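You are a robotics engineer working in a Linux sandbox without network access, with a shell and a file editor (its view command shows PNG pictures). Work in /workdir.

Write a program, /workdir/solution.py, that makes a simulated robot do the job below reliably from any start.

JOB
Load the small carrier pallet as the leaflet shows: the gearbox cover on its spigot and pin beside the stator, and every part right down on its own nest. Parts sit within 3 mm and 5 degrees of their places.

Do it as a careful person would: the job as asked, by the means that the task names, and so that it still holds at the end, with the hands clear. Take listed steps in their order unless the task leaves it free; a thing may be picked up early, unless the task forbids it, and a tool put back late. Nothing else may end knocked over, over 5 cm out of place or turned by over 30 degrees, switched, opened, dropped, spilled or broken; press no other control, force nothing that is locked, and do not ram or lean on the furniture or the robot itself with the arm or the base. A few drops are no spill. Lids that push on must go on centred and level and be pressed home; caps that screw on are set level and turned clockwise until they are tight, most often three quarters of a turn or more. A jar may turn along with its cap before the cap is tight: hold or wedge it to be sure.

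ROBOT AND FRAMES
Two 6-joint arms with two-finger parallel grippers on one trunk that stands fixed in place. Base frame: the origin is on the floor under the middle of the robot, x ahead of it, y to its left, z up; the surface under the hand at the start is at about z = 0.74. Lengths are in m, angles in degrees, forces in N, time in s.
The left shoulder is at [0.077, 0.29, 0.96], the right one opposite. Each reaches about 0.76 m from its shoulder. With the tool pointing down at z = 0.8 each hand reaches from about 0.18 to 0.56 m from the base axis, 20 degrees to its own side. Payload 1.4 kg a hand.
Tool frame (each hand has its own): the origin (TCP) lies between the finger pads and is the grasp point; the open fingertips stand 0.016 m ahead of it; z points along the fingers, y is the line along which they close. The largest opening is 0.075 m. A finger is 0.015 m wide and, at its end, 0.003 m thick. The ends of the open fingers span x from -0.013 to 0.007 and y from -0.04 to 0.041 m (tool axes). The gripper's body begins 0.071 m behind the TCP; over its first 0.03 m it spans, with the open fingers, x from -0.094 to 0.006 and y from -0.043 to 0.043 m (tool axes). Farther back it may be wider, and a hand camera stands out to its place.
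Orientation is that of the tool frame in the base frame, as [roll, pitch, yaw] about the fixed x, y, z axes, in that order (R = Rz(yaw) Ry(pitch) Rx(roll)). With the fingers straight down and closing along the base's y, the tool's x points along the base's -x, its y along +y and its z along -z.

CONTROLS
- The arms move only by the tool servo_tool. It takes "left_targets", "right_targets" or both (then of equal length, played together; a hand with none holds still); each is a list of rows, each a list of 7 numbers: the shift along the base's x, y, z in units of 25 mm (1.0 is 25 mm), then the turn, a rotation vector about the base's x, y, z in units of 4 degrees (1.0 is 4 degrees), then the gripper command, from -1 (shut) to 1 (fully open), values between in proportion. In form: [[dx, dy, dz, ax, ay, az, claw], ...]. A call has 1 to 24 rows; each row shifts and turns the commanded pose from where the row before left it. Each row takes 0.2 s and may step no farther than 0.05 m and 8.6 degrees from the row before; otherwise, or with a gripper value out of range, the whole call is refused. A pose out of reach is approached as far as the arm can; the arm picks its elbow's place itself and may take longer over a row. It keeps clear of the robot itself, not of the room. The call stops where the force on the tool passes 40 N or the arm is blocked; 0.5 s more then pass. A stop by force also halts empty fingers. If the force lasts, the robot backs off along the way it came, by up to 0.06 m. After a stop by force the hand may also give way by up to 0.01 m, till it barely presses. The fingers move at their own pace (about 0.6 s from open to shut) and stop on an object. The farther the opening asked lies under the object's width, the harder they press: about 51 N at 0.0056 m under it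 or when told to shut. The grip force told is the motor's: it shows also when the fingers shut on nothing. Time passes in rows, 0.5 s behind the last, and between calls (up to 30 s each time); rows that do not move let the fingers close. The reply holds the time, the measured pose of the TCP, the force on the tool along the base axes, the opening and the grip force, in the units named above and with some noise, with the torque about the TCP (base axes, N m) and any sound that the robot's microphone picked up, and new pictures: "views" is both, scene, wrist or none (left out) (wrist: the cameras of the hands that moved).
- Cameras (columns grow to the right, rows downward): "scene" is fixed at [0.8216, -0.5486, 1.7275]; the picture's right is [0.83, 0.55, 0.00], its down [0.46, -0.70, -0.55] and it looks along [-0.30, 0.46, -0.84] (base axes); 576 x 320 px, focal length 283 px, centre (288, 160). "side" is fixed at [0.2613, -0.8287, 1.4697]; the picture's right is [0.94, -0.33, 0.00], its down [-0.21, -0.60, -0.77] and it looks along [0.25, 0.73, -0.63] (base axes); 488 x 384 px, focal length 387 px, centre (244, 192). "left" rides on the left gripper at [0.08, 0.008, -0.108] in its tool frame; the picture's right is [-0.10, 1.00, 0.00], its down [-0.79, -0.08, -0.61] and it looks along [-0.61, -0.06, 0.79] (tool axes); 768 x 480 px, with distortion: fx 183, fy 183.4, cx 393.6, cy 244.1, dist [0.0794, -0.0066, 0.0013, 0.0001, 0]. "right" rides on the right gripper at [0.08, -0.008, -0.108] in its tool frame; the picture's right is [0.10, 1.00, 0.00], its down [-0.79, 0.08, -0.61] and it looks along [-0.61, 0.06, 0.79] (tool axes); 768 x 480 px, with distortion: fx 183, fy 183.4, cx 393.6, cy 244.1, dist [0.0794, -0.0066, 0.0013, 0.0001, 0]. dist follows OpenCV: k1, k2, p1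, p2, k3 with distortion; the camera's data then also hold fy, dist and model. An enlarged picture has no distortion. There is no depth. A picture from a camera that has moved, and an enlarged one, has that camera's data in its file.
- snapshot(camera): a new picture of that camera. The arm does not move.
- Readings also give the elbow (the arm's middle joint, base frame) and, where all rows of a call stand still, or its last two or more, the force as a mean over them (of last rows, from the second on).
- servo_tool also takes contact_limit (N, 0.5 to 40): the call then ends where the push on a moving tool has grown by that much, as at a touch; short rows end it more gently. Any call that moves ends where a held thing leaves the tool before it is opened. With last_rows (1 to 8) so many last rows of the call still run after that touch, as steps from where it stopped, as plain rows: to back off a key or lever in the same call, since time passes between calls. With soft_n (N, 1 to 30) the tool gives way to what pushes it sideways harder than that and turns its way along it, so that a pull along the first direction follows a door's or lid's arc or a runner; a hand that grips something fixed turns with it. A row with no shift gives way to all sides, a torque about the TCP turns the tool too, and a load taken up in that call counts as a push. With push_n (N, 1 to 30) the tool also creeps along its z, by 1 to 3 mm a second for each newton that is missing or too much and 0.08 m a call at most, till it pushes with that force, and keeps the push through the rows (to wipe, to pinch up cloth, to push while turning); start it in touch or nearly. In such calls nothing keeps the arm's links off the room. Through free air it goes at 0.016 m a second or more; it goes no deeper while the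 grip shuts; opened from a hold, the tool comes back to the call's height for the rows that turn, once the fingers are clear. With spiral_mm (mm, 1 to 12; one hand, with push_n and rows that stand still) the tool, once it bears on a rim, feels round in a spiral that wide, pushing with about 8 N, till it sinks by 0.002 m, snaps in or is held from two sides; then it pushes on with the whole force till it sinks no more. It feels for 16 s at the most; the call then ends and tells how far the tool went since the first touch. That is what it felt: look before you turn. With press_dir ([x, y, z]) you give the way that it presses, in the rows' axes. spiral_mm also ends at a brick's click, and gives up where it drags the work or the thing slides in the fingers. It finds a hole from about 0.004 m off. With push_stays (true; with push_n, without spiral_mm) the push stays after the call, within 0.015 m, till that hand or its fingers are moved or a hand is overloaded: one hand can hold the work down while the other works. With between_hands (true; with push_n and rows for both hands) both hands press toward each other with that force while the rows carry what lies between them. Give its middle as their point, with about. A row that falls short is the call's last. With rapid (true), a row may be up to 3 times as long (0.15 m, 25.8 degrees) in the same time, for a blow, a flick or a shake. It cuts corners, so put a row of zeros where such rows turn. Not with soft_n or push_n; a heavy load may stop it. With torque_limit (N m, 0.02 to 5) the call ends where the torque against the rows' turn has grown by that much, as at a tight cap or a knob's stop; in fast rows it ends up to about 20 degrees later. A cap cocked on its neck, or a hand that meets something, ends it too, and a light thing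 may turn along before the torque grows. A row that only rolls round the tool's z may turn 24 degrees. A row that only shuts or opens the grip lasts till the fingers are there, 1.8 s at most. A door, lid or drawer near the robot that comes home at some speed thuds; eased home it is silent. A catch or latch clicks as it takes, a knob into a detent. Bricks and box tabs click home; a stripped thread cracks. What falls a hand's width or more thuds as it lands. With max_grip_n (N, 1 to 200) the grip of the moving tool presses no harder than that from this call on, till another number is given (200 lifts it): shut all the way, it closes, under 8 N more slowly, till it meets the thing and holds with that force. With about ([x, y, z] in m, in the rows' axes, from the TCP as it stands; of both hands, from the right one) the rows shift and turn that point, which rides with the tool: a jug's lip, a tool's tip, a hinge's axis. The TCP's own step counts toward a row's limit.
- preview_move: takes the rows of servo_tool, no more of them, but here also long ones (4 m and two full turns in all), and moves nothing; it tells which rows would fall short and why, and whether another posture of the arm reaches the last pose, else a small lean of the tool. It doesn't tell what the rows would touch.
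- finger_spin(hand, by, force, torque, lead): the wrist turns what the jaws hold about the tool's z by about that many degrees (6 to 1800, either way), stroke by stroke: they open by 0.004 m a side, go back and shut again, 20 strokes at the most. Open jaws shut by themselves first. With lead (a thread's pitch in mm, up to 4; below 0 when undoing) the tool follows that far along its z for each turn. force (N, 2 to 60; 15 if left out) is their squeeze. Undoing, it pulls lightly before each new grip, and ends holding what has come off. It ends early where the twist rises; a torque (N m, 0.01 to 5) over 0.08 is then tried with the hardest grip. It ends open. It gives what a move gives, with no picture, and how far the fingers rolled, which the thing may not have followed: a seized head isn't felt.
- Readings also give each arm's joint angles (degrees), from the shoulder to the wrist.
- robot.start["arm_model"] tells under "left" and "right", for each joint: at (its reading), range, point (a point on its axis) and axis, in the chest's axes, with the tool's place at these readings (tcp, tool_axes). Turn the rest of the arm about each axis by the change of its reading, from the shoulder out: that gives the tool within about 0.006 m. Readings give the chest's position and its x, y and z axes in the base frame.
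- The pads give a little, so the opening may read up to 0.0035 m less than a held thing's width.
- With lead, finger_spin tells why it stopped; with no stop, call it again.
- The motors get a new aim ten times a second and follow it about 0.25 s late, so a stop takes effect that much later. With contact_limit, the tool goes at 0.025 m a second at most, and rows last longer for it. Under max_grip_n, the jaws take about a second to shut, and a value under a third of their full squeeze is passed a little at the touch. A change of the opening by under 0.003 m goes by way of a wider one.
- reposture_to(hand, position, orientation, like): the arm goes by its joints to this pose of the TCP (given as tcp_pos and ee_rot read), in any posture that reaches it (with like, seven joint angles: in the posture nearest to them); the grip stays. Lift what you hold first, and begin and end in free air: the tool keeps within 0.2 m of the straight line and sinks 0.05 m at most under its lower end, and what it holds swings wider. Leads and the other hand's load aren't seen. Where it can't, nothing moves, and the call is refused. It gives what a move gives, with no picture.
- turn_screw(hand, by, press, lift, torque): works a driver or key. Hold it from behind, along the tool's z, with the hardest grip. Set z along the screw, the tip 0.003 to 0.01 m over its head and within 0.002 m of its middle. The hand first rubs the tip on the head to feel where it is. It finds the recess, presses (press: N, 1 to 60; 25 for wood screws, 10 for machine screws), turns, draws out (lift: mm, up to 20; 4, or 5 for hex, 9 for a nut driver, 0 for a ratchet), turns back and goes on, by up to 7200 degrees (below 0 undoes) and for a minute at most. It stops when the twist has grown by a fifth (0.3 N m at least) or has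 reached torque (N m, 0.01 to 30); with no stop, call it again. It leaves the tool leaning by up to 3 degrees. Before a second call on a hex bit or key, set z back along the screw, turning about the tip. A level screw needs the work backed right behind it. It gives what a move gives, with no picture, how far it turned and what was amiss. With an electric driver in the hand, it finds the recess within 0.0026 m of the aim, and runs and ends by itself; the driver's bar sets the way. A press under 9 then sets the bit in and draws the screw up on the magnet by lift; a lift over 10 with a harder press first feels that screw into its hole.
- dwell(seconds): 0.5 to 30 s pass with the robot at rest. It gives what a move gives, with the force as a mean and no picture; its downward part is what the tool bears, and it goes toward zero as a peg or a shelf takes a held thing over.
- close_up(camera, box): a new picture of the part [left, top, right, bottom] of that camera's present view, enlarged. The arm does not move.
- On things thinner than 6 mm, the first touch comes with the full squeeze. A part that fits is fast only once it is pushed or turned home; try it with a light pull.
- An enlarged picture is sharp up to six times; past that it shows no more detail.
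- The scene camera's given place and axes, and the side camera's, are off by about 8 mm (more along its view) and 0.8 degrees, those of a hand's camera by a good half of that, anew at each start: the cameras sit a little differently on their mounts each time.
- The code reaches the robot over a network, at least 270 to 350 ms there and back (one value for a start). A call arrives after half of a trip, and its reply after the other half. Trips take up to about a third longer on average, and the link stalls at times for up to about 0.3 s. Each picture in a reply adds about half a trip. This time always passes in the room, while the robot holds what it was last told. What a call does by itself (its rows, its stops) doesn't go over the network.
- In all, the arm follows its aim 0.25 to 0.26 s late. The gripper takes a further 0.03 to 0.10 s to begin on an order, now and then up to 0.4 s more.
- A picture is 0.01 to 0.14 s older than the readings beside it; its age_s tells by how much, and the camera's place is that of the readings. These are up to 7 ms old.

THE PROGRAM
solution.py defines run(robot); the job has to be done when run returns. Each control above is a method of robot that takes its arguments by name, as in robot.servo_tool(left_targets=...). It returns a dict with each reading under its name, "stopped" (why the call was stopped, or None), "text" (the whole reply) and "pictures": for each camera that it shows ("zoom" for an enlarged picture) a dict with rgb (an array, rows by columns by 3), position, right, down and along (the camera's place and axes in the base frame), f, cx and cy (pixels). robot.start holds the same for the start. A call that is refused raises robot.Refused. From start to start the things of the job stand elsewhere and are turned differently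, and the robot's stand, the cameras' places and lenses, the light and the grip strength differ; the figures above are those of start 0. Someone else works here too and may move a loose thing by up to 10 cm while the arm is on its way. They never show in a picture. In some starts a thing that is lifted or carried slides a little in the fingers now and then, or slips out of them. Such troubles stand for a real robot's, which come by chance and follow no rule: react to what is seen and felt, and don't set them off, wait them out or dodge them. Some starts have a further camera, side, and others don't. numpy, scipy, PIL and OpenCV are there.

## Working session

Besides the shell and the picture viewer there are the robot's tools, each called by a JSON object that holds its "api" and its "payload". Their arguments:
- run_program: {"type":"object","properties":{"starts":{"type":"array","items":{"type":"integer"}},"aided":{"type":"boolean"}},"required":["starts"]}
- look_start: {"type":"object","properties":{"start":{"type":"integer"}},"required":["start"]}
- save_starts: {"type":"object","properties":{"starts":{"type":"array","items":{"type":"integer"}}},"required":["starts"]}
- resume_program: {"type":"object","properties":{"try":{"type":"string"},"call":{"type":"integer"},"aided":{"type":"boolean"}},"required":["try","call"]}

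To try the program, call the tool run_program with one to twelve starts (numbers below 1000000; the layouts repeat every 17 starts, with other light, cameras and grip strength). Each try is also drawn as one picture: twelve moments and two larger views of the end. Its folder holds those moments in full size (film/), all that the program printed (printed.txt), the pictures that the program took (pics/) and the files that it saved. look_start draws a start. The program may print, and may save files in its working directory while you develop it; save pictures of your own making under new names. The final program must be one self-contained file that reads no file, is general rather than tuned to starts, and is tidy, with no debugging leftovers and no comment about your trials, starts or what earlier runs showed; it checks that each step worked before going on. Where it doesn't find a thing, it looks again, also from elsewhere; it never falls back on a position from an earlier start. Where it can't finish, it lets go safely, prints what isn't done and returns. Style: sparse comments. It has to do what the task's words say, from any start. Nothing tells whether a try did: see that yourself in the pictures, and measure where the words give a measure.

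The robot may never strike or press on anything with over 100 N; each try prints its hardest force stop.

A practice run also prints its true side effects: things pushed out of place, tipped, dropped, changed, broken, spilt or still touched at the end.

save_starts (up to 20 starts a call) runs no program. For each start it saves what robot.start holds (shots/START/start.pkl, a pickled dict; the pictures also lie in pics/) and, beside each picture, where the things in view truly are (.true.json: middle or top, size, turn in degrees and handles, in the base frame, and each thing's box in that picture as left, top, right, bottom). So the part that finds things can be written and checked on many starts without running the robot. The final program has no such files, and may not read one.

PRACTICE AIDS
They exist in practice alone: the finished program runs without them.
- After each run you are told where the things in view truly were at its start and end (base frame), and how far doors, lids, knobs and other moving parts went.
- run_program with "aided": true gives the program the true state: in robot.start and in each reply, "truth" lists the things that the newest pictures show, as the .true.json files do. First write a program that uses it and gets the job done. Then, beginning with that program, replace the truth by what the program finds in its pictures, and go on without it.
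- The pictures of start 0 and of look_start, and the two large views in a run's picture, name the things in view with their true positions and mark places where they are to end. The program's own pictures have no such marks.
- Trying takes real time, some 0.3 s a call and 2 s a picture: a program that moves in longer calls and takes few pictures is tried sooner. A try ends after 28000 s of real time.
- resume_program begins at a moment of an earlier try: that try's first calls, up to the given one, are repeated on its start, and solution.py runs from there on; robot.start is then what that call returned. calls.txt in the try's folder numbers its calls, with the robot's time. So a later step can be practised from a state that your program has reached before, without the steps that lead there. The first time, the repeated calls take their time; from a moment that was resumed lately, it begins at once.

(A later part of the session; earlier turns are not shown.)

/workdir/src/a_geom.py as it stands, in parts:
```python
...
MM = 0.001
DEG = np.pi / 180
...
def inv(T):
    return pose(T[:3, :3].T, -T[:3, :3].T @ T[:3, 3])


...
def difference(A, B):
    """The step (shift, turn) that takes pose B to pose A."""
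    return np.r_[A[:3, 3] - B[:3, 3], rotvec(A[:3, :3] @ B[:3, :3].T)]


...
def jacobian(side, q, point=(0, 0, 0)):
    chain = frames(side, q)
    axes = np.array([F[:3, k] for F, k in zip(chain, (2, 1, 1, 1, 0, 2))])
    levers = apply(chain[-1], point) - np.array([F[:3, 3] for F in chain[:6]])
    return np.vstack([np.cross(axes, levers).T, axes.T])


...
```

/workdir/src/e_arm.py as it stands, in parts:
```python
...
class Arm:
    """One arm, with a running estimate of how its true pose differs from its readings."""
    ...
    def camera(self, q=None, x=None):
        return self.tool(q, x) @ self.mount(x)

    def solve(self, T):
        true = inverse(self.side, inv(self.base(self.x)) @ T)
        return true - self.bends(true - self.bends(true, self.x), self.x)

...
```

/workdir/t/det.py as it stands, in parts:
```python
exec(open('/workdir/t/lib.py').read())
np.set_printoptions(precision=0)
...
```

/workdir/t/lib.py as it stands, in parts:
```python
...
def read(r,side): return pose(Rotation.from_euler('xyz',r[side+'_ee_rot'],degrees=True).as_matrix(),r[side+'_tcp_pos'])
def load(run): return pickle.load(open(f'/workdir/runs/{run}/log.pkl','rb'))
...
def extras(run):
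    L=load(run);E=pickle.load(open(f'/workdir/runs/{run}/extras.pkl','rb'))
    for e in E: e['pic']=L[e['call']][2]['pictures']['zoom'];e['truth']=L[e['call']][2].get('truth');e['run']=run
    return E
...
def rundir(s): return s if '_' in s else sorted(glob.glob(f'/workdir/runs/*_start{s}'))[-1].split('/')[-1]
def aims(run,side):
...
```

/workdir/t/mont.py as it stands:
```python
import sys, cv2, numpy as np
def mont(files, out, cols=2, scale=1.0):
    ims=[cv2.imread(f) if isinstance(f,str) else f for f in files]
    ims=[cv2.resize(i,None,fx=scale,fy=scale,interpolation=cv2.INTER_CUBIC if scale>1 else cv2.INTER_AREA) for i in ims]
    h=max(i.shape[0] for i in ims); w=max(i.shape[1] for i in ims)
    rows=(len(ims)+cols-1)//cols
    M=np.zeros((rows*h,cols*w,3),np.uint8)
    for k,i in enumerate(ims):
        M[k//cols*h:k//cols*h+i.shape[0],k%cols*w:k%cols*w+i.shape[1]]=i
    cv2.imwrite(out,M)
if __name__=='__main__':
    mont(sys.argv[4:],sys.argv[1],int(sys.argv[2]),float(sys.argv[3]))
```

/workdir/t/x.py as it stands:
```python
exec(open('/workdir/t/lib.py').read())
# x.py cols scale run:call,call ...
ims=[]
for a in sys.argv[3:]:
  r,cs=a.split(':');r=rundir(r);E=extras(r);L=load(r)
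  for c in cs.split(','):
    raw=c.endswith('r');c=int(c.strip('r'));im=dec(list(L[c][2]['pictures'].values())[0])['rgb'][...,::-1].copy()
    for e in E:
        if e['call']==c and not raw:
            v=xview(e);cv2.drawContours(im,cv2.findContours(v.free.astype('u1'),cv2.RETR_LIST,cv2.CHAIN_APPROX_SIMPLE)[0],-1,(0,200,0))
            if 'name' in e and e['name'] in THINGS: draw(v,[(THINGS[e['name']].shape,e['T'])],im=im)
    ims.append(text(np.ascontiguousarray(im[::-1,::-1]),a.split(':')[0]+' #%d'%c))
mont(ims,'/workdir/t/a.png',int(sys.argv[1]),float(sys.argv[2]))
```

```bash
cd /workdir; cat runs/012_start11/out.txt | head -130
```

```text
  #6 pallet m0.73 n1543 [-1.4 -3.4 -0. -0. -0. 1.1]
  #8 pallet m0.77 n1555 [-0.2 0.3 -0. -0. 0. 0.1]
  #10 pallet m0.74 n1216 [0.7 0.5 0.2 -0.1 0. 0.1]
  #12 pallet m0.73 n1489 [0.5 0.3 0.4 -0. -0. 0.1]
  #15 pallet m0.76 n1427 [-0. -0. 0. -0. 0. -0.]
  #17 pallet m0.75 n1500 [0.4 -0.2 -0.1 -0. -0. -0. ]
  #19 pallet m0.76 n1150 [-0.1 0.5 0.1 -0. 0.1 0.1]
  #21 pallet m0.79 n1552 [0.1 -0.1 0.2 0. 0. 0. ]
  #23 pallet m0.73 n426 [-1.1 -0.8 0.2 0. 0.2 0.2]
  #25 seek 0.81 stator m0.82 n497 [0.7 -0.1 -0.4 -0.1 -0.1 0. ] truth [662. -330.] 0 -93.0 0
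  #26 seek 0.46 gear m0.23 n163 [1.2 0.3 -1. 0.5 -0.4 0. ] truth [323. -286.] 0 -86.0 0
  #27 seek 0.47 rotor m0.48 n144 [-3.8 -0.7 0.6 -0.5 2.9 -0.1] truth [366. -162.] 0 -56.0 0
  #28 seek 0.42 pinion m0.58 n74 [3.9 -0.9 -5.1 -2.1 -0.4 -1.8] truth [389. -409.] 0 176.0 0
  #30 pallet m0.77 n1328 [1.1 -0.7 -0. -0. -0. -0.2]
  #32 seek 0.69 rack m0.54 n231 [-1.5 -0.4 0.3 0.9 3.3 0.6]
  #33 seek 0.82 gear m0.71 n161 [-0.2 -0.7 1.8 0.2 -0. 0. ] truth [323. -286.] 0 -86.0 0
  #34 seek 0.50 rotor m0.43 n153 [3. 2.9 -3. 0.3 0.1 0. ] truth [366. -162.] 0 -56.0 0
  #35 seek 0.90 wide bearing m0.76 n261 [-0.3 -0.6 2. 0.5 -0.7 -0. ] truth [417. -285.] 0 -39.0 0
  #36 seek 0.76 narrow bearing m0.71 n199 [0.2 -0.2 0. -0.6 -0.8 0. ] truth [435. -482.] 0 128.0 0
  #38 pallet m0.79 n987 [-0.5 1.8 -0.2 0.2 -0.1 0.1]
  #40 seek 0.61 shield m0.55 n376 [0.3 0.7 -0.8 0.1 -0.3 0.1] truth [348. 305.] 0 -140.0 0
  #41 seek 0.75 rotor m0.78 n203 [-1.2 -0.6 1.3 -0.5 0.7 0.1] truth [366. -162.] 0 -56.0 0
  #44 pallet m0.74 n1440 [-0.6 -0.3 -0.4 0. 0. -0.1]
  #47 pallet m0.67 n403 [-1.9 0.4 1.5 0.2 0.2 -0.1]
  #49 seek 0.57 cover m0.64 n662 [0.7 0.4 -0.8 -0.2 -0.1 0.1] truth [623. 415.] 0 -105.0 0
plan cover left 2.4/2.0 tilt 35 w 0.04 [68.7 105. 35.2] [17. 57. 66. 22. 18. 25.] [-21. 60. 52. 31. -12. -20.]
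  #51 pallet m0.66 n701 [-0.4 2.6 -0.1 -0. 0.1 0. ]
  #52 sight cover m0.62 n620 [-0.5 3.1 -2.7 -0.2 0. 0.2] truth [623. 415.] 0 -105.0 0
  #56 sight cover m0.56 n608 [1.1 -2. 1.2 -0.2 0.1 -0.1] truth [623. 415.] 0 -105.0 0
  slid [-3.5 -2.5 -15.5 -0.4 1.1 -0.1]
  shut [-0.3 0.4 -0.4 -0.2 -0.1 -0. ] 50.7
STOP [17.3 56.3 64.7 23.5 18.7 25.6]
  lifted [-7.8 -1. 9.5 -0.2 2.1 0.3] [0. 0. 0. 0. 0. 0.] [-0. 1. 0.6 1.4 -0.6 0.2]
  #66 held w0.0 cover m0.11 n580 [1. 3.2 -6.2 2.8 -3.9 1.2] truth [626. 416.] 0 -104.0 0
HITCH cover it does not show in the fingers
plan stator right 4.1/3.6 tilt 35 w 0.03 [68.7 -104.9 24.4] [-7. 63. 58. 24. 4. 7.] [17. 62. 53. 33. 14. 23.]
  #72 pallet m0.55 n69 [-7.1 -6.4 3.3 -0.8 1.3 1.1]
  #73 sight stator m0.77 n490 [1.4 1.9 -4.3 -0. 0.1 0.1] truth [662. -330.] 0 -93.0 0
  #79 sight stator m0.75 n475 [-0.2 -3. 0.3 -0.1 0.1 -0.3] truth [662. -330.] 0 -93.0 0
  slid [-5.5 4.1 -14.1 0.1 1.5 0.3]
  shut [-0.4 -0. 1. -0.1 -0.3 -0.1] 27.900000000000002
  lifted [4.6 -0. 24.7 0. -1.7 0.1] [0. -5.5 -2.4 0. -0.8 0.6] [0. 1.7 1. 2.2 0.6 -0.5]
  #89 held w27.9 stator m0.68 n421 [0.9 -1.5 0.1 -0.1 0. -0.7] truth [655. -331.] 0 -94.0 2
  travel gap -1 2
  #91 pallet m0.67 n212 [-0.3 1. 0.2 -0.1 0.1 -0. ]
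  #92 held w27.9 stator m0.61 n421 [0.2 0.1 -0.1 0.1 0. 0. ] truth [631. -115.] 38 -89.0 3
  settle 12 [0.3 0.1 -2. -0.2 0.6 -0.1]
  #106 pallet m0.67 n252 [0.6 -1.8 -0.6 -0.1 0.2 -0.3]
  #107 held w27.9 stator m0.62 n423 [0.2 0. 0.1 -0. -0.5 -0.1] truth [638. -102.] 47 -88.0 1
   down 11 [-0.5 -0.6 12.1 -0.1 -0.1 0.1]
   down 8 [-0.5 -0.4 7.7 -0.1 0. 0.1]
   down 5 [-0.1 -0.8 6. -0.2 -0. -0. ]
   down 2 [0.4 -1.6 2.6 -0.2 0. -0.1]
   down -1 [0.5 -1.6 -1.1 -0.1 -0. -0. ]
   down -4 [0.8 -1.3 -1.3 -0.3 -0.2 0. ]
  #123 pallet m0.62 n179 [0.3 -1.3 -0.4 -0. 0.3 -0.2]
  #124 held w27.9 stator m0.62 n422 [-0.2 -0. 0. 0. 0. -0.1] truth [639. -104.] 27 -88.0 0
  seated [-0.3 -1. -1.5 -0.2 -0.2 -0.1]
  #128 pallet m0.66 n228 [1.6 -1.1 0.7 -0.1 -0. -0.1]
  #129 sight stator m0.72 n483 [0.8 -0.7 -0.4 -0. -0. 0.1] truth [639. -104.] 27 -88.0 0
plan rotor right 0.9/0.8 tilt 10 w 0.054 [-83. -70. 20.] [23. 28. 113. 29. 0. 10.] [27. 57. 57. 56. -2. -2.]
  #131 pallet m0.76 n823 [-2.2 2.6 -0. 0.1 0. 0.3]
  #132 sight rotor m0.81 n201 [-0.8 -0.2 -3.8 0. 0.4 0. ] truth [366. -162.] 0 -56.0 0
  settle 12 [-1.7 2.8 -0.2 -1.2 0.6 0.7]
  #146 sight rotor m0.73 n197 [1.5 -2.6 0. -0.2 0.5 0. ] truth [366. -162.] 0 -56.0 0
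  slid [-5.4 3.8 -8.2 0.3 1.7 0.3]
  settle 12 [-1.3 3.7 0.2 -0.5 -0.1 0.5]
  shut [1.9 5.2 0.1 -0.2 -0.9 0.6] 0.0
  lifted [-3. 1.8 -2.1 -0.4 0.8 0.5] [0.5 -1.4 -1.8 2. -0.1 -0. ] [-0. 0.6 0.4 -0. 0.2 -0. ]
  #162 held w0.0 rotor m0.17 n108 [1.1 0.2 -1.4 3. 0.6 -0.3] truth [401. -151.] -16 -23.0 48
HITCH rotor it does not show in the fingers
plan gear right 2.0/1.3 tilt 20 w 0.0286 [-51. 8.1 27.2] [1. 12. 145. 4. -2. -2.] [33. 65. 44. 51. -2. -1.]
  #167 pallet m0.68 n816 [0. -1. -0.3 0.1 0.1 -0.1]
  #168 sight gear m0.63 n170 [-3.8 1.7 1.3 0.1 -0. 0. ] truth [323. -286.] 0 -86.0 0
  #177 sight gear m0.60 n163 [-0.5 -1.1 -1. -0.2 -0.1 0. ] truth [323. -286.] 0 -86.0 0
  slid [-5.1 5.4 -5.4 0.4 0.9 0.9]
  shut [-0.1 1.5 0. -0.6 0. 0.2] 29.2
  lifted [1.4 2.3 2.1 -0. -0.1 0.5] [0.5 -1.8 -1.7 1.6 0. 0.1] [-0. 0.2 0.2 0.2 0. -0. ]
  #188 held w29.2 gear m0.52 n118 [0.7 -2. -0.7 0. -0.4 0. ] truth [321. -291.] 27 -87.0 0
  #191 pallet m0.72 n837 [-0.1 1.2 0.4 -0.1 0. 0.1]
  #192 held w29.2 gear m0.54 n118 [-0.1 -0.1 -0.1 0.1 -0.1 -0. ] truth [521. 3.] 75 -56.0 0
  settle 12 [2.2 4.3 7.7 -1.5 3.7 -0.1]
  #206 pallet m0.71 n689 [0.9 -1.3 0.5 0.1 0.1 -0.2]
  #207 held w29.2 gear m0.55 n117 [0.4 0.2 -0. -0.3 -0.6 -0. ] truth [517. 8.] 37 -56.0 4
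  settle 12 [2.2 4.2 6.3 -0.8 2.5 1. ]
   down 17 [-2.3 -3.7 5.3 1.5 -2.7 -0.4]
   down 14 [-2.2 -3.2 5.9 1.4 -2.8 -0.3]
   down 11 [-1.7 -3.7 4.9 1.3 -3.5 -0.3]
   down 8 [-1.2 -3.1 4.1 1.3 -3.2 -0.3]
   down 5 [-1.2 -2.9 3.9 1.3 -3. -0.3]
   down 2 [-1.1 -3. 3.8 1.1 -2.8 -0.3]
   down -1 [-1.3 -3. 3.4 1.3 -2.4 -0.3]
   down -4 [-1.1 -3.2 3.2 1.5 -2.6 -0.3]
  #236 pallet m0.70 n646 [0.9 -1.3 0.1 -0. -0. -0.2]
  #237 held w29.2 gear m0.55 n118 [0.4 0.3 -0.8 -1.2 1.6 0. ] truth [518. 8.] 30 -56.0 0
  seated [-1.3 -3.2 2.6 0.4 -1. -0.3]
  #241 pallet m0.72 n720 [1.7 -1.2 1.2 0. -0.1 -0.2]
  #242 sight gear m0.59 n161 [-2.4 -4.2 5.8 0.5 -0.2 -0. ] truth [518. 8.] 30 -56.0 0
plan shield left 1.0/0.9 tilt 5 w 0.0302 [-75. 118.1 31.2] [-1. 22. 127. 24. 3. 27.] [-21. 53. 63. 56. -3. -43.]
  #245 pallet m0.48 n364 [-0.5 -1.1 -0.7 -0.1 -0.1 -0.2]
  #246 sight shield m0.64 n343 [4. -4.2 -5.9 -0.3 -0.9 -0.6] truth [348. 305.] 0 -140.0 0
  #248 sight shield m0.06 n329 [-0.1 2.1 -2.1 -1.8 -0.2 5.4] truth [346. 383.] 0 -137.0 0
HITCH shield it is not where it was
plan wide bearing right 2.5/2.4 tilt 10 w 0.047 [-49.1 -147.9 27.3] [2. 36. 109. 25. -1. -1.] [17. 58. 59. 52. -2. -2.]
  #251 pallet m0.72 n753 [-1.5 1.1 -1.3 -0.1 0.1 0.2]
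  #252 sight wide bearing m0.76 n258 [-0.2 0.3 -4.7 0.1 -0.2 -0. ] truth [417. -285.] 0 -39.0 0
  settle 12 [1.1 4.5 1.8 -0.7 -0.5 0.7]
  #266 sight wide bearing m0.69 n258 [0.1 -2.3 0.9 -0.3 -0. 0. ] truth [417. -285.] 0 -39.0 0
  slid [-6. 5.4 -8.2 0.5 1.5 0.7]
  settle 12 [-0.5 4.6 0.5 -0.2 0. 0.9]
  shut [-0.3 5. 0.5 -0.2 0. 1. ] 45.900000000000006
  lifted [0.3 2.8 3.2 -0. 0.3 0.4] [0.5 -1.8 -1.9 2.5 -0. 0.1] [-0. 0.2 0.1 -0. 0. -0. ]
  #282 held w45.6 wide bearing m0.59 n229 [0.6 -5.1 -4.8 0.1 -0.2 -0. ] truth [416. -293.] 21 -36.0 1
  #284 pallet m0.73 n1029 [-0.2 1. -0.7 -0.2 -0.1 0.1]
  #285 held w45.6 wide bearing m0.58 n229 [-0.1 -0. -0. 0.1 -0.1 0. ] truth [523. -154.] 80 -20.0 2
  settle 12 [4.6 3.4 6.6 -0.6 0.8 0.2]
  #299 pallet m0.74 n796 [0.8 0.3 0.7 -0. -0.2 0. ]
  #300 held w45.6 wide bearing m0.61 n229 [0. 0. -0.2 -0.1 0. -0. ] truth [514. -155.] 40 -20.0 1
  settle 12 [4.1 1.2 4.1 0.1 0.6 0.4]
   down 11 [-0.8 -3.7 10.3 -0.3 -1.5 -0.1]
   down 8 [2. -0.9 4. 0.6 -1.4 -0.7]
   down 5 [2. -1.1 2.5 0.4 -1.6 -0.4]
   down 2 [2.1 -1. -0.2 0.4 -1.7 -0.1]
   down -1 [1.9 -0.8 -0.5 0.4 -1.6 -0. ]
   down -4 [2. -0.9 -0.6 0.6 -1.4 0. ]
  #325 pallet m0.72 n812 [1.5 -1.9 -0.1 -0.1 -0.1 -0.2]
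  #326 held w45.6 wide bearing m0.61 n229 [-0.1 0.1 0.1 0. 0.1 0. ] truth [520. -148.] 29 -20.0 2
  seated [1.7 -1.4 -0.4 0.6 -1.3 -0.1]
  #330 pallet m0.74 n745 [1.7 -1.3 1.2 -0.1 -0.3 -0.2]
  #331 sight wide bearing m0.69 n259 [1.7 -1. 0.1 0. -0. 0. ] truth [520. -148.] 30 -20.0 0
```

```bash
cd /workdir && cat > t/an10.py <<'E'
exec(open('/workdir/t/lib.py').read())
from scipy.optimize import least_squares
np.set_printoptions(precision=2);U=np.repeat([MM,DEG],3)
class R: pass
out=[]
for run in sys.argv[1:]:
  run=rundir(run);L=load(run);E=extras(run);rb=R();rb.start=L[0][2]
  for i,x in enumerate(L):
    if x[2].get('stopped'): print(i,x[2]['stopped'],'|',[l for l in x[2]['text'].split('\n') if not l.startswith(('left','right','chest','clock'))])
  for side in('left','right'):
    arm=Arm(rb,side);A=aims(run,side);D=[]
    for e in E:
        if e['tag']=='pallet' and L[e['call']][1]['camera']==side and e['count']>350 and e['match']>.6:
            a=[x for x in A if x[0]<e['call']];r=a[-1][4]
            D.append(dict(call=e['call'],q=e['q'],seen=inv(e['C'])@e['T'],cov=e['cov'],err=a[-1][1]-a[-1][2],mv=a[-1][2]-a[-2][2],held=r[side+'_grip_force']>20 and r[side+'_width']>.008,F=a[-1][3],n=e['count']))
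    out.append((run,side,arm.given_mount,D,[e for e in E if e['tag']=='pallet'][-1]['prior']))
    P=out[-1][-1];x0=arm.x.copy();sd=np.sqrt(np.diag(arm.P))
    def res(x,D): return np.array([difference(P@inv(d['seen']),arm.camera(d['q'],x))/U*[1,1,1,4,4,4] for d in D])
    Df=[d for d in D if not d['held']]
    x=least_squares(lambda x:np.r_[res(x,Df).ravel(),(x-x0)/sd*.5],x0,x_scale=sd).x
    print(run,side,x[:10]/DEG,x[10:16]/U,x[16:]/U)
    if side=='right':
      for d in D:
        dd=difference(P@inv(d['seen']),arm.camera(d['q'],x));J=jacobian(side,d['q'],arm.given_mount[:3,3])
        print(d['call'],'H' if d['held'] else ' ',np.linalg.solve(J,dd)/DEG,(d['err']/DEG).round(1),np.sign(d['mv'][0]))
pickle.dump(out,open('t/cal3.pkl','wb'))
E
python3 t/an10.py 11 | sed 's/  */ /g'
```

```text
65 stopped in row 5 (left hand): the held thing left the tool; the commanded pose is now the measured one | ['stopped in row 5 (left hand): the held thing left the tool; the commanded pose is now the measured one']
341 stopped in row 2 (right hand): the force on the tool passed its limit at 40 N (the readings are from after the stop); the commanded pose is now the measured one | ['stops so far: 1, the hardest at 40 N', 'stopped in row 2 (right hand): the force on the tool passed its limit at 40 N (the readings are from after the stop); the commanded pose is now the measured one']
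012_start11 left [ 0.51 0.64 0.14 1.92 -0.88 1.25 -0.03 0.03 0.98 0.86] [ 4.84 -8.79 -1.92 -0.26 -0.58 0.28] [ 0.13 1.66 6.19 -0.11 -0.31 0.01]
012_start11 right [ 0.87 0.04 0.36 -1.38 0.68 -0.27 0.05 -0.06 0.6 0.21] [ 1.06 -7.88 -3.57 0.14 -0.84 0.49] [-0.23 1.79 -2.25 -0.18 -0.4 -0.05]
15 [-0.14 -0.07 -0.04 0.01 -0.11 -0.13] [ 0.1 1.5 -1.3 -1.7 0.9 0.3] 1.0
17 [ 0.21 -0.08 0.17 -0.11 0.2 0.02] [-0.3 -1.7 0.9 -1.2 -1.2 -1.2] -1.0
19 [-0.17 -0.3 0.4 -0.27 -0.1 -0.09] [ 0.4 1.6 -1.4 0.5 1.6 1.1] 1.0
21 [-0.05 0.35 -0.45 0.28 -0.03 0.08] [ 0.4 -1.7 0.8 1.5 1.3 1.1] 1.0
23 [ 0.19 -0.81 1.15 -0.65 0.23 0.34] [-0.4 1.7 -1.9 -1.2 -1.2 -0.9] -1.0
30 [ 0. 0.17 -0.02 -0.15 -0.18 -0.24] [-0.5 -1.3 0.6 1.7 -0.7 0.4] -1.0
38 [-0.12 0.17 -0.24 0.26 0.18 -0.01] [ 0.5 -1.6 1.1 -1.2 -0.5 0.7] 1.0
131 [-0.31 0.05 -0.09 0.05 0.09 -0. ] [ 1.3 -0.9 0. 2.2 -1.9 -0.5] 1.0
167 [ 0.11 0.03 -0.08 0.02 0. 0. ] [ 0.4 -1.3 1. -1. -1.7 -0.4] -1.0
191 H [-0.18 -0.46 0.85 -0.45 -0.06 -0.1 ] [ 0.9 3.6 -7.6 4.5 0.1 0.6] 1.0
206 H [ 0.19 -0.08 0.18 -0.08 0.14 -0.04] [-0. -0.1 -2.2 1.3 -0.7 0.2] 1.0
236 H [ 0.16 -0.13 0.15 0. -0.01 -0.06] [ 0.2 1.2 -1.5 -0.3 -0.2 0. ] -1.0
241 [ 0.2 -0.13 0.39 -0.16 -0.03 -0.03] [ 0.1 -0.9 -4.4 3.7 -0.1 -0. ] -1.0
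251 [-0.19 -0.14 0.04 -0.05 -0.13 0.04] [ 1.1 1.6 0.4 -0.6 -0.9 -0.3] 1.0
284 H [-0.22 -0.11 0.03 0.07 -0.22 -0.14] [ 0.7 2.3 -1.5 0.2 0.1 0.6] 1.0
299 H [-0.06 -0.01 0.06 0.14 -0.13 -0.05] [ 0.3 -0.3 -1.6 0.7 0.1 0. ] 1.0
325 H [ 0.16 -0.13 0.19 0.01 -0.2 -0.01] [ 0.3 0. -0.1 0.1 0.3 0. ] -1.0
330 [ 0.12 0.08 0.03 0.12 -0.18 -0.05] [ 0.2 -1.4 -3.4 3.1 -0.1 0. ] -1.0
355 H [-0.06 -0.24 0.2 -0.03 0.09 -0.09] [ 0.2 0.9 1.3 -1.7 0.4 0.6] 1.0
362 H [-0.13 -0.12 0.1 0.09 0.05 -0.12] [-0.1 0.1 0. 0. -0.2 0. ] -1.0
376 H [-0. -0.32 0.38 -0.09 0.13 -0.01] [-0. 0.3 0.2 -0.4 0. 0. ] 1.0
381 [-0.02 -0.08 0.26 -0.21 0.09 -0.07] [ 0.1 -2.8 -0.5 0.9 0.1 -0. ] -1.0
```

```bash
cd /workdir && sed -n '/plan cover/,$p' runs/012_start7/out.txt | grep -v "pallet m" | cut -c1-130 | head -75; tail -32 runs/012_start11/out.txt | grep -v "pallet m" | cut -c1-130
```

```text
plan cover left 2.2/1.8 tilt 35 w 0.04 [68.7 105. 35.2] [7. 47. 86. 6. 11. 16.] [-25. 61. 50. 27. -3. -6.]
  #52 sight cover m0.60 n640 [-1. 1.6 -3.2 -0.4 0.1 0. ] truth [617. 323.] 0 -84.0 0
  #56 sight cover m0.59 n594 [0.6 -2.4 1.8 -0.2 0.1 -0.1] truth [617. 323.] 0 -84.0 0
  slid [-4.3 -1. -14.3 -0. 1.7 -0.1]
  shut [-0.3 -1.1 0.7 -0. 0.1 -0.1] 51.4
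STOP [7.4 46.4 85.1 6.5 11.9 16.7]
  lifted [-11.1 0.2 14. -0. 2.2 0.3] [0. 0. 0. 0. 0. 0.] [-0. 1. 0.6 1.9 -0.5 0.2]
  #65 held w0.0 cover m0.12 n547 [-3.8 -6.3 -0.6 -5.8 1. 2.1] truth [603. 332.] 0 -60.0 0
HITCH cover it does not show in the fingers
plan stator right 10.5/3.5 tilt 25 w 0.03 [-280. 120. 0.] [-20. 71. 37. 47. -15. -35.] [66. 46. 83. 35. 22. 62.]
  #72 sight stator m0.18 n468 [12.4 1. 5.3 0.4 -0.7 3. ] truth [634. -513.] 0 13.0 0
HITCH stator it is not where it was
plan rotor right 0.7/0.7 tilt 5 w 0.054 [-83. -70. 20.] [-33. 42. 89. 40. 0. -3.] [23. 52. 66. 53. 0. 2.]
  #75 sight rotor m0.73 n200 [0.5 -1.7 -3.4 -0. 0.2 0. ] truth [411. -515.] 0 125.0 0
  #79 sight rotor m0.73 n200 [0.6 0.6 -0.7 0.1 0.2 -0. ] truth [411. -515.] 0 125.0 0
  slid [-6.6 6.3 -9.2 1. 1.1 -0.5]
  shut [0.4 -0.4 1. -0.3 -0.4 -0.8] 53.4
  lifted [1.4 -0.7 16.5 -0.8 -1.2 -0.4] [0. -4.6 -1.3 2.3 0. 0.5] [0. 0.7 0.4 -0.2 -0.1 0. ]
  #90 held w53.4 rotor m0.73 n140 [-0.3 0.4 -0.5 0.6 0.9 0. ] truth [410. -514.] 10 125.0 1
  #94 held w53.4 rotor m0.69 n140 [-0.1 -0.2 -0.1 -0.1 -0. -0. ] truth [484. -129.] 70 176.0 1
  #98 held w53.4 rotor m0.68 n141 [-0.1 0.1 -0.1 -0. 0. 0. ] truth [483. -121.] 44 176.0 1
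  settle 12 [2.1 5.3 2.6 -0. 0.3 -0.2]
   down 19 [-1.1 -2.1 18.9 0.2 -0.4 0.4]
   down 16 [0.6 -1.4 12.4 0.1 -0.7 0.8]
   down 13 [0.9 -1. 7.9 -0. -1. 0.8]
   down 10 [1. -1. 7.1 0.1 -1.3 0.5]
   down 7 [0.9 -1.1 3.4 0.3 -1. 0.7]
   down 4 [0.8 -1. 5.8 0.2 -0.9 0.6]
   down 1 [0.9 -1.1 1.8 0. -0.5 0.2]
   down -2 [1.3 -0.8 1.1 0.1 -0.6 0.7]
   down -5 [1.1 -1.2 1. 0.5 -0.5 0.4]
  #130 held w53.4 rotor m0.70 n141 [-0.1 0. -0. -0. 0. 0. ] truth [485. -120.] 23 176.0 2
  seated [0.5 -0.9 1.2 0.5 -0.4 0.4]
  #135 sight rotor m0.70 n201 [0.8 -0.9 1.8 -0.1 0.3 -0. ] truth [486. -120.] 24 176.0 0
plan gear right 1.3/1.2 tilt 15 w 0.0286 [-51. 8.1 27.2] [-9. 34. 108. 19. 0. 0.] [30. 59. 55. 47. 0. -2.]
  #138 sight gear m0.60 n177 [0.5 4. 1.2 0.1 -0. 0. ] truth [458. -358.] 0 77.0 0
  #146 sight gear m0.54 n166 [-0. -1.9 -0.2 -0.1 -0.2 0. ] truth [458. -358.] 0 77.0 0
  slid [-6.3 3.2 -7.9 0.4 1.3 -0.2]
  shut [0.3 0.6 0.1 -0.1 -0.5 -0.6] 29.3
  lifted [3.2 0.4 10.4 -0.1 -1.4 -0.7] [0. -3.4 -1.2 1.3 -0. 0.8] [0. 0.3 0.2 0.2 -0. 0. ]
  #156 held w29.3 gear m0.58 n112 [0.3 -0.8 -1.1 0.1 -0.7 -0. ] truth [454. -359.] 17 78.0 2
  #160 held w29.3 gear m0.49 n113 [-0.3 -0.1 -0.1 -0. 0.1 -0. ] truth [520. -50.] 52 119.0 3
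  settle 12 [4.1 4.4 8.1 -0.7 1.6 -0. ]
  #175 held w29.4 gear m0.54 n113 [1.8 0.8 0.3 1.7 -4.4 -0. ] truth [517. -43.] 36 119.0 6
  settle 12 [2.3 3.2 10. -1.2 2.3 -0.3]
   down 17 [-1.9 -2.8 7.1 1.3 -3. 0.5]
   down 14 [-2. -2.6 6.8 1.6 -3.3 0.5]
   down 11 [-1.9 -2.7 6.3 1.6 -3.1 0.6]
   down 8 [-1.1 -2.2 3.4 1.7 -3.2 -0.1]
   down 5 [-1.5 -2.4 3.2 1.3 -3. 0.1]
   down 2 [-1.1 -2. 3.3 1. -2.9 0. ]
   down -1 [-1.2 -1.9 3. 1.1 -2.4 -0. ]
   down -4 [-1.1 -2.1 2.7 1.2 -2.4 -0.1]
  #205 held w29.3 gear m0.50 n112 [-0.9 -0.4 0.1 -0.8 2. 0. ] truth [518. -42.] 30 118.0 0
  seated [-2.3 -2.5 3.3 0.5 -0.4 0. ]
  #210 sight gear m0.55 n168 [-2.5 -2.9 6.1 0.3 -0. 0. ] truth [518. -42.] 30 118.0 0
plan shield left 1.2/0.9 tilt 0 w 0.0302 [-75. 118.1 31.2] [-15. 30. 114. 30. 2. 57.] [-24. 54. 63. 56. 2. -77.]
  #214 sight shield m0.67 n367 [2.5 -5.5 -6.4 -0.8 -0.5 -0.6] truth [398. 247.] 0 145.0 0
  #216 sight shield m0.63 n349 [0.2 0.5 0.1 1.8 0.1 0.1] truth [398. 247.] 0 145.0 0
  slid [1. -0.5 -4.2 -0.5 0.6 -0.8]
  settle 9 [-0.3 -0.2 0.6 -0.1 0.3 -0.3]
  shut [0.3 0.7 0.7 -0.2 0.3 -0.4] 29.1
  lifted [5.3 -2. 6.3 -0.6 -1.2 -0.2] [0.1 -2.7 -1.8 1.3 -0. 0.4] [0. 0.3 0.2 -0. 0.2 -0. ]
  #229 held w29.1 shield m0.55 n307 [-0.6 1.7 1. 1. -0.6 0. ] truth [393. 248.] 20 146.0 1
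  #233 held w29.1 shield m0.56 n308 [0.9 0. 1.3 -1. 0. -0.2] truth [494. 72.] 80 -89.0 2
  settle 12 [6.8 -2.3 6. 1.3 1.8 -0.2]
  #248 held w29.1 shield m0.55 n308 [-0.3 0.1 -0.4 -0.1 -0.3 0.2] truth [486. 67.] 42 -89.0 3
  settle 12 [3.1 -1.1 4.5 0.6 1. -0.1]
   down 13 [-6.2 -1.6 12.2 -1.9 -0.9 0.2]
   down 10 [0.9 -0. 7. -1.4 -3.1 0.5]
   down 7 [1.8 0.2 1.2 -1.5 -3.1 0.8]
   down 4 [1.7 0. 0.6 -1.5 -2.8 0.8]
   down 1 [1.7 -0.1 0.1 -1.4 -2.2 0.4]
   down -2 [1.4 -0.7 -0.4 -1.4 -2.2 0.4]
   down -5 [1.3 -0.8 -0.7 -1.5 -2.3 0.4]
  #326 held w45.6 wide bearing m0.61 n229 [-0.1 0.1 0.1 0. 0.1 0. ] truth [520. -148.] 29 -20.0 2
  seated [1.7 -1.4 -0.4 0.6 -1.3 -0.1]
  #331 sight wide bearing m0.69 n259 [1.7 -1. 0.1 0. -0. 0. ] truth [520. -148.] 30 -20.0 0
plan narrow bearing right 2.5/2.5 tilt 5 w 0.035 [-113. -147.9 27.4] [-26. 50. 82. 43. -1. 0.] [20. 49. 78. 49. -1. 1.]
  #334 sight narrow bearing m0.75 n197 [-0. -1.1 -3.2 -0.4 -0.1 0. ] truth [435. -482.] 0 128.0 0
  #339 sight narrow bearing m0.71 n197 [0.2 -0.1 -0.6 -0.4 -0.5 0. ] truth [435. -482.] 0 128.0 0
  slid [-8.1 4.9 -10.1 0.7 1.6 0.2]
STOP [-25.1 51.7 81.5 43.2 0.8 0.6]
  settle 10 [0.6 -1. 0.8 -0.5 -0.4 0.1]
  shut [0.8 -0.9 0.8 -0.6 -0.5 0.1] 33.7
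  lifted [4. -2.2 7.3 -0.5 -1. 0. ] [0. -2.4 -1.6 1.5 0.1 0.1] [0. 0.1 0.1 -0.1 0. -0. ]
  #353 held w33.7 narrow bearing m0.59 n152 [0.6 0.3 -0.4 0.1 -0.3 0. ] truth [430. -481.] 21 129.0 1
  #356 held w33.7 narrow bearing m0.58 n151 [0.1 -0.1 -0.1 -0.1 -0. -0. ] truth [459. -148.] 77 175.0 1
  #363 held w33.7 narrow bearing m0.63 n152 [0. -0.1 0.3 0.4 -1. 0. ] truth [455. -149.] 48 175.0 1
   down 9 [-0.3 0.5 9.8 0. 0.3 0.2]
   down 6 [-0.6 -0. 6.9 -0.1 0.3 0.2]
   down 3 [0.6 0.8 3.1 -0. 0.2 0.3]
   down 0 [0.7 0.3 0.5 -0. 0.2 0.2]
   down -3 [0.8 0.5 -1. 0. 0.1 0.2]
   down -6 [0.7 0.8 -1.1 0. 0.1 0.2]
  #377 held w33.7 narrow bearing m0.63 n152 [0. 0. -0.2 0.1 -0. 0. ] truth [456. -148.] 30 175.0 0
  seated [0.5 0.5 -1.2 0.1 0.1 0.2]
  #382 sight narrow bearing m0.78 n197 [-0.3 0.4 -0.1 0.3 -0.1 -0. ] truth [456. -148.] 30 175.0 0
plan pinion left inf/inf tilt 45 w 0.0136 [-114.9 8.1 20. ] [-49. 113. -366. 191. -21. -25.] [-29. 90. -49. 115. 20. -23.]
HITCH pinion no grasp reaches it
cpu 85
```

```bash
cd /workdir && python3 t/x.py 3 .6 11:56,107,106,207,300,299
```

```text
(no output)
```

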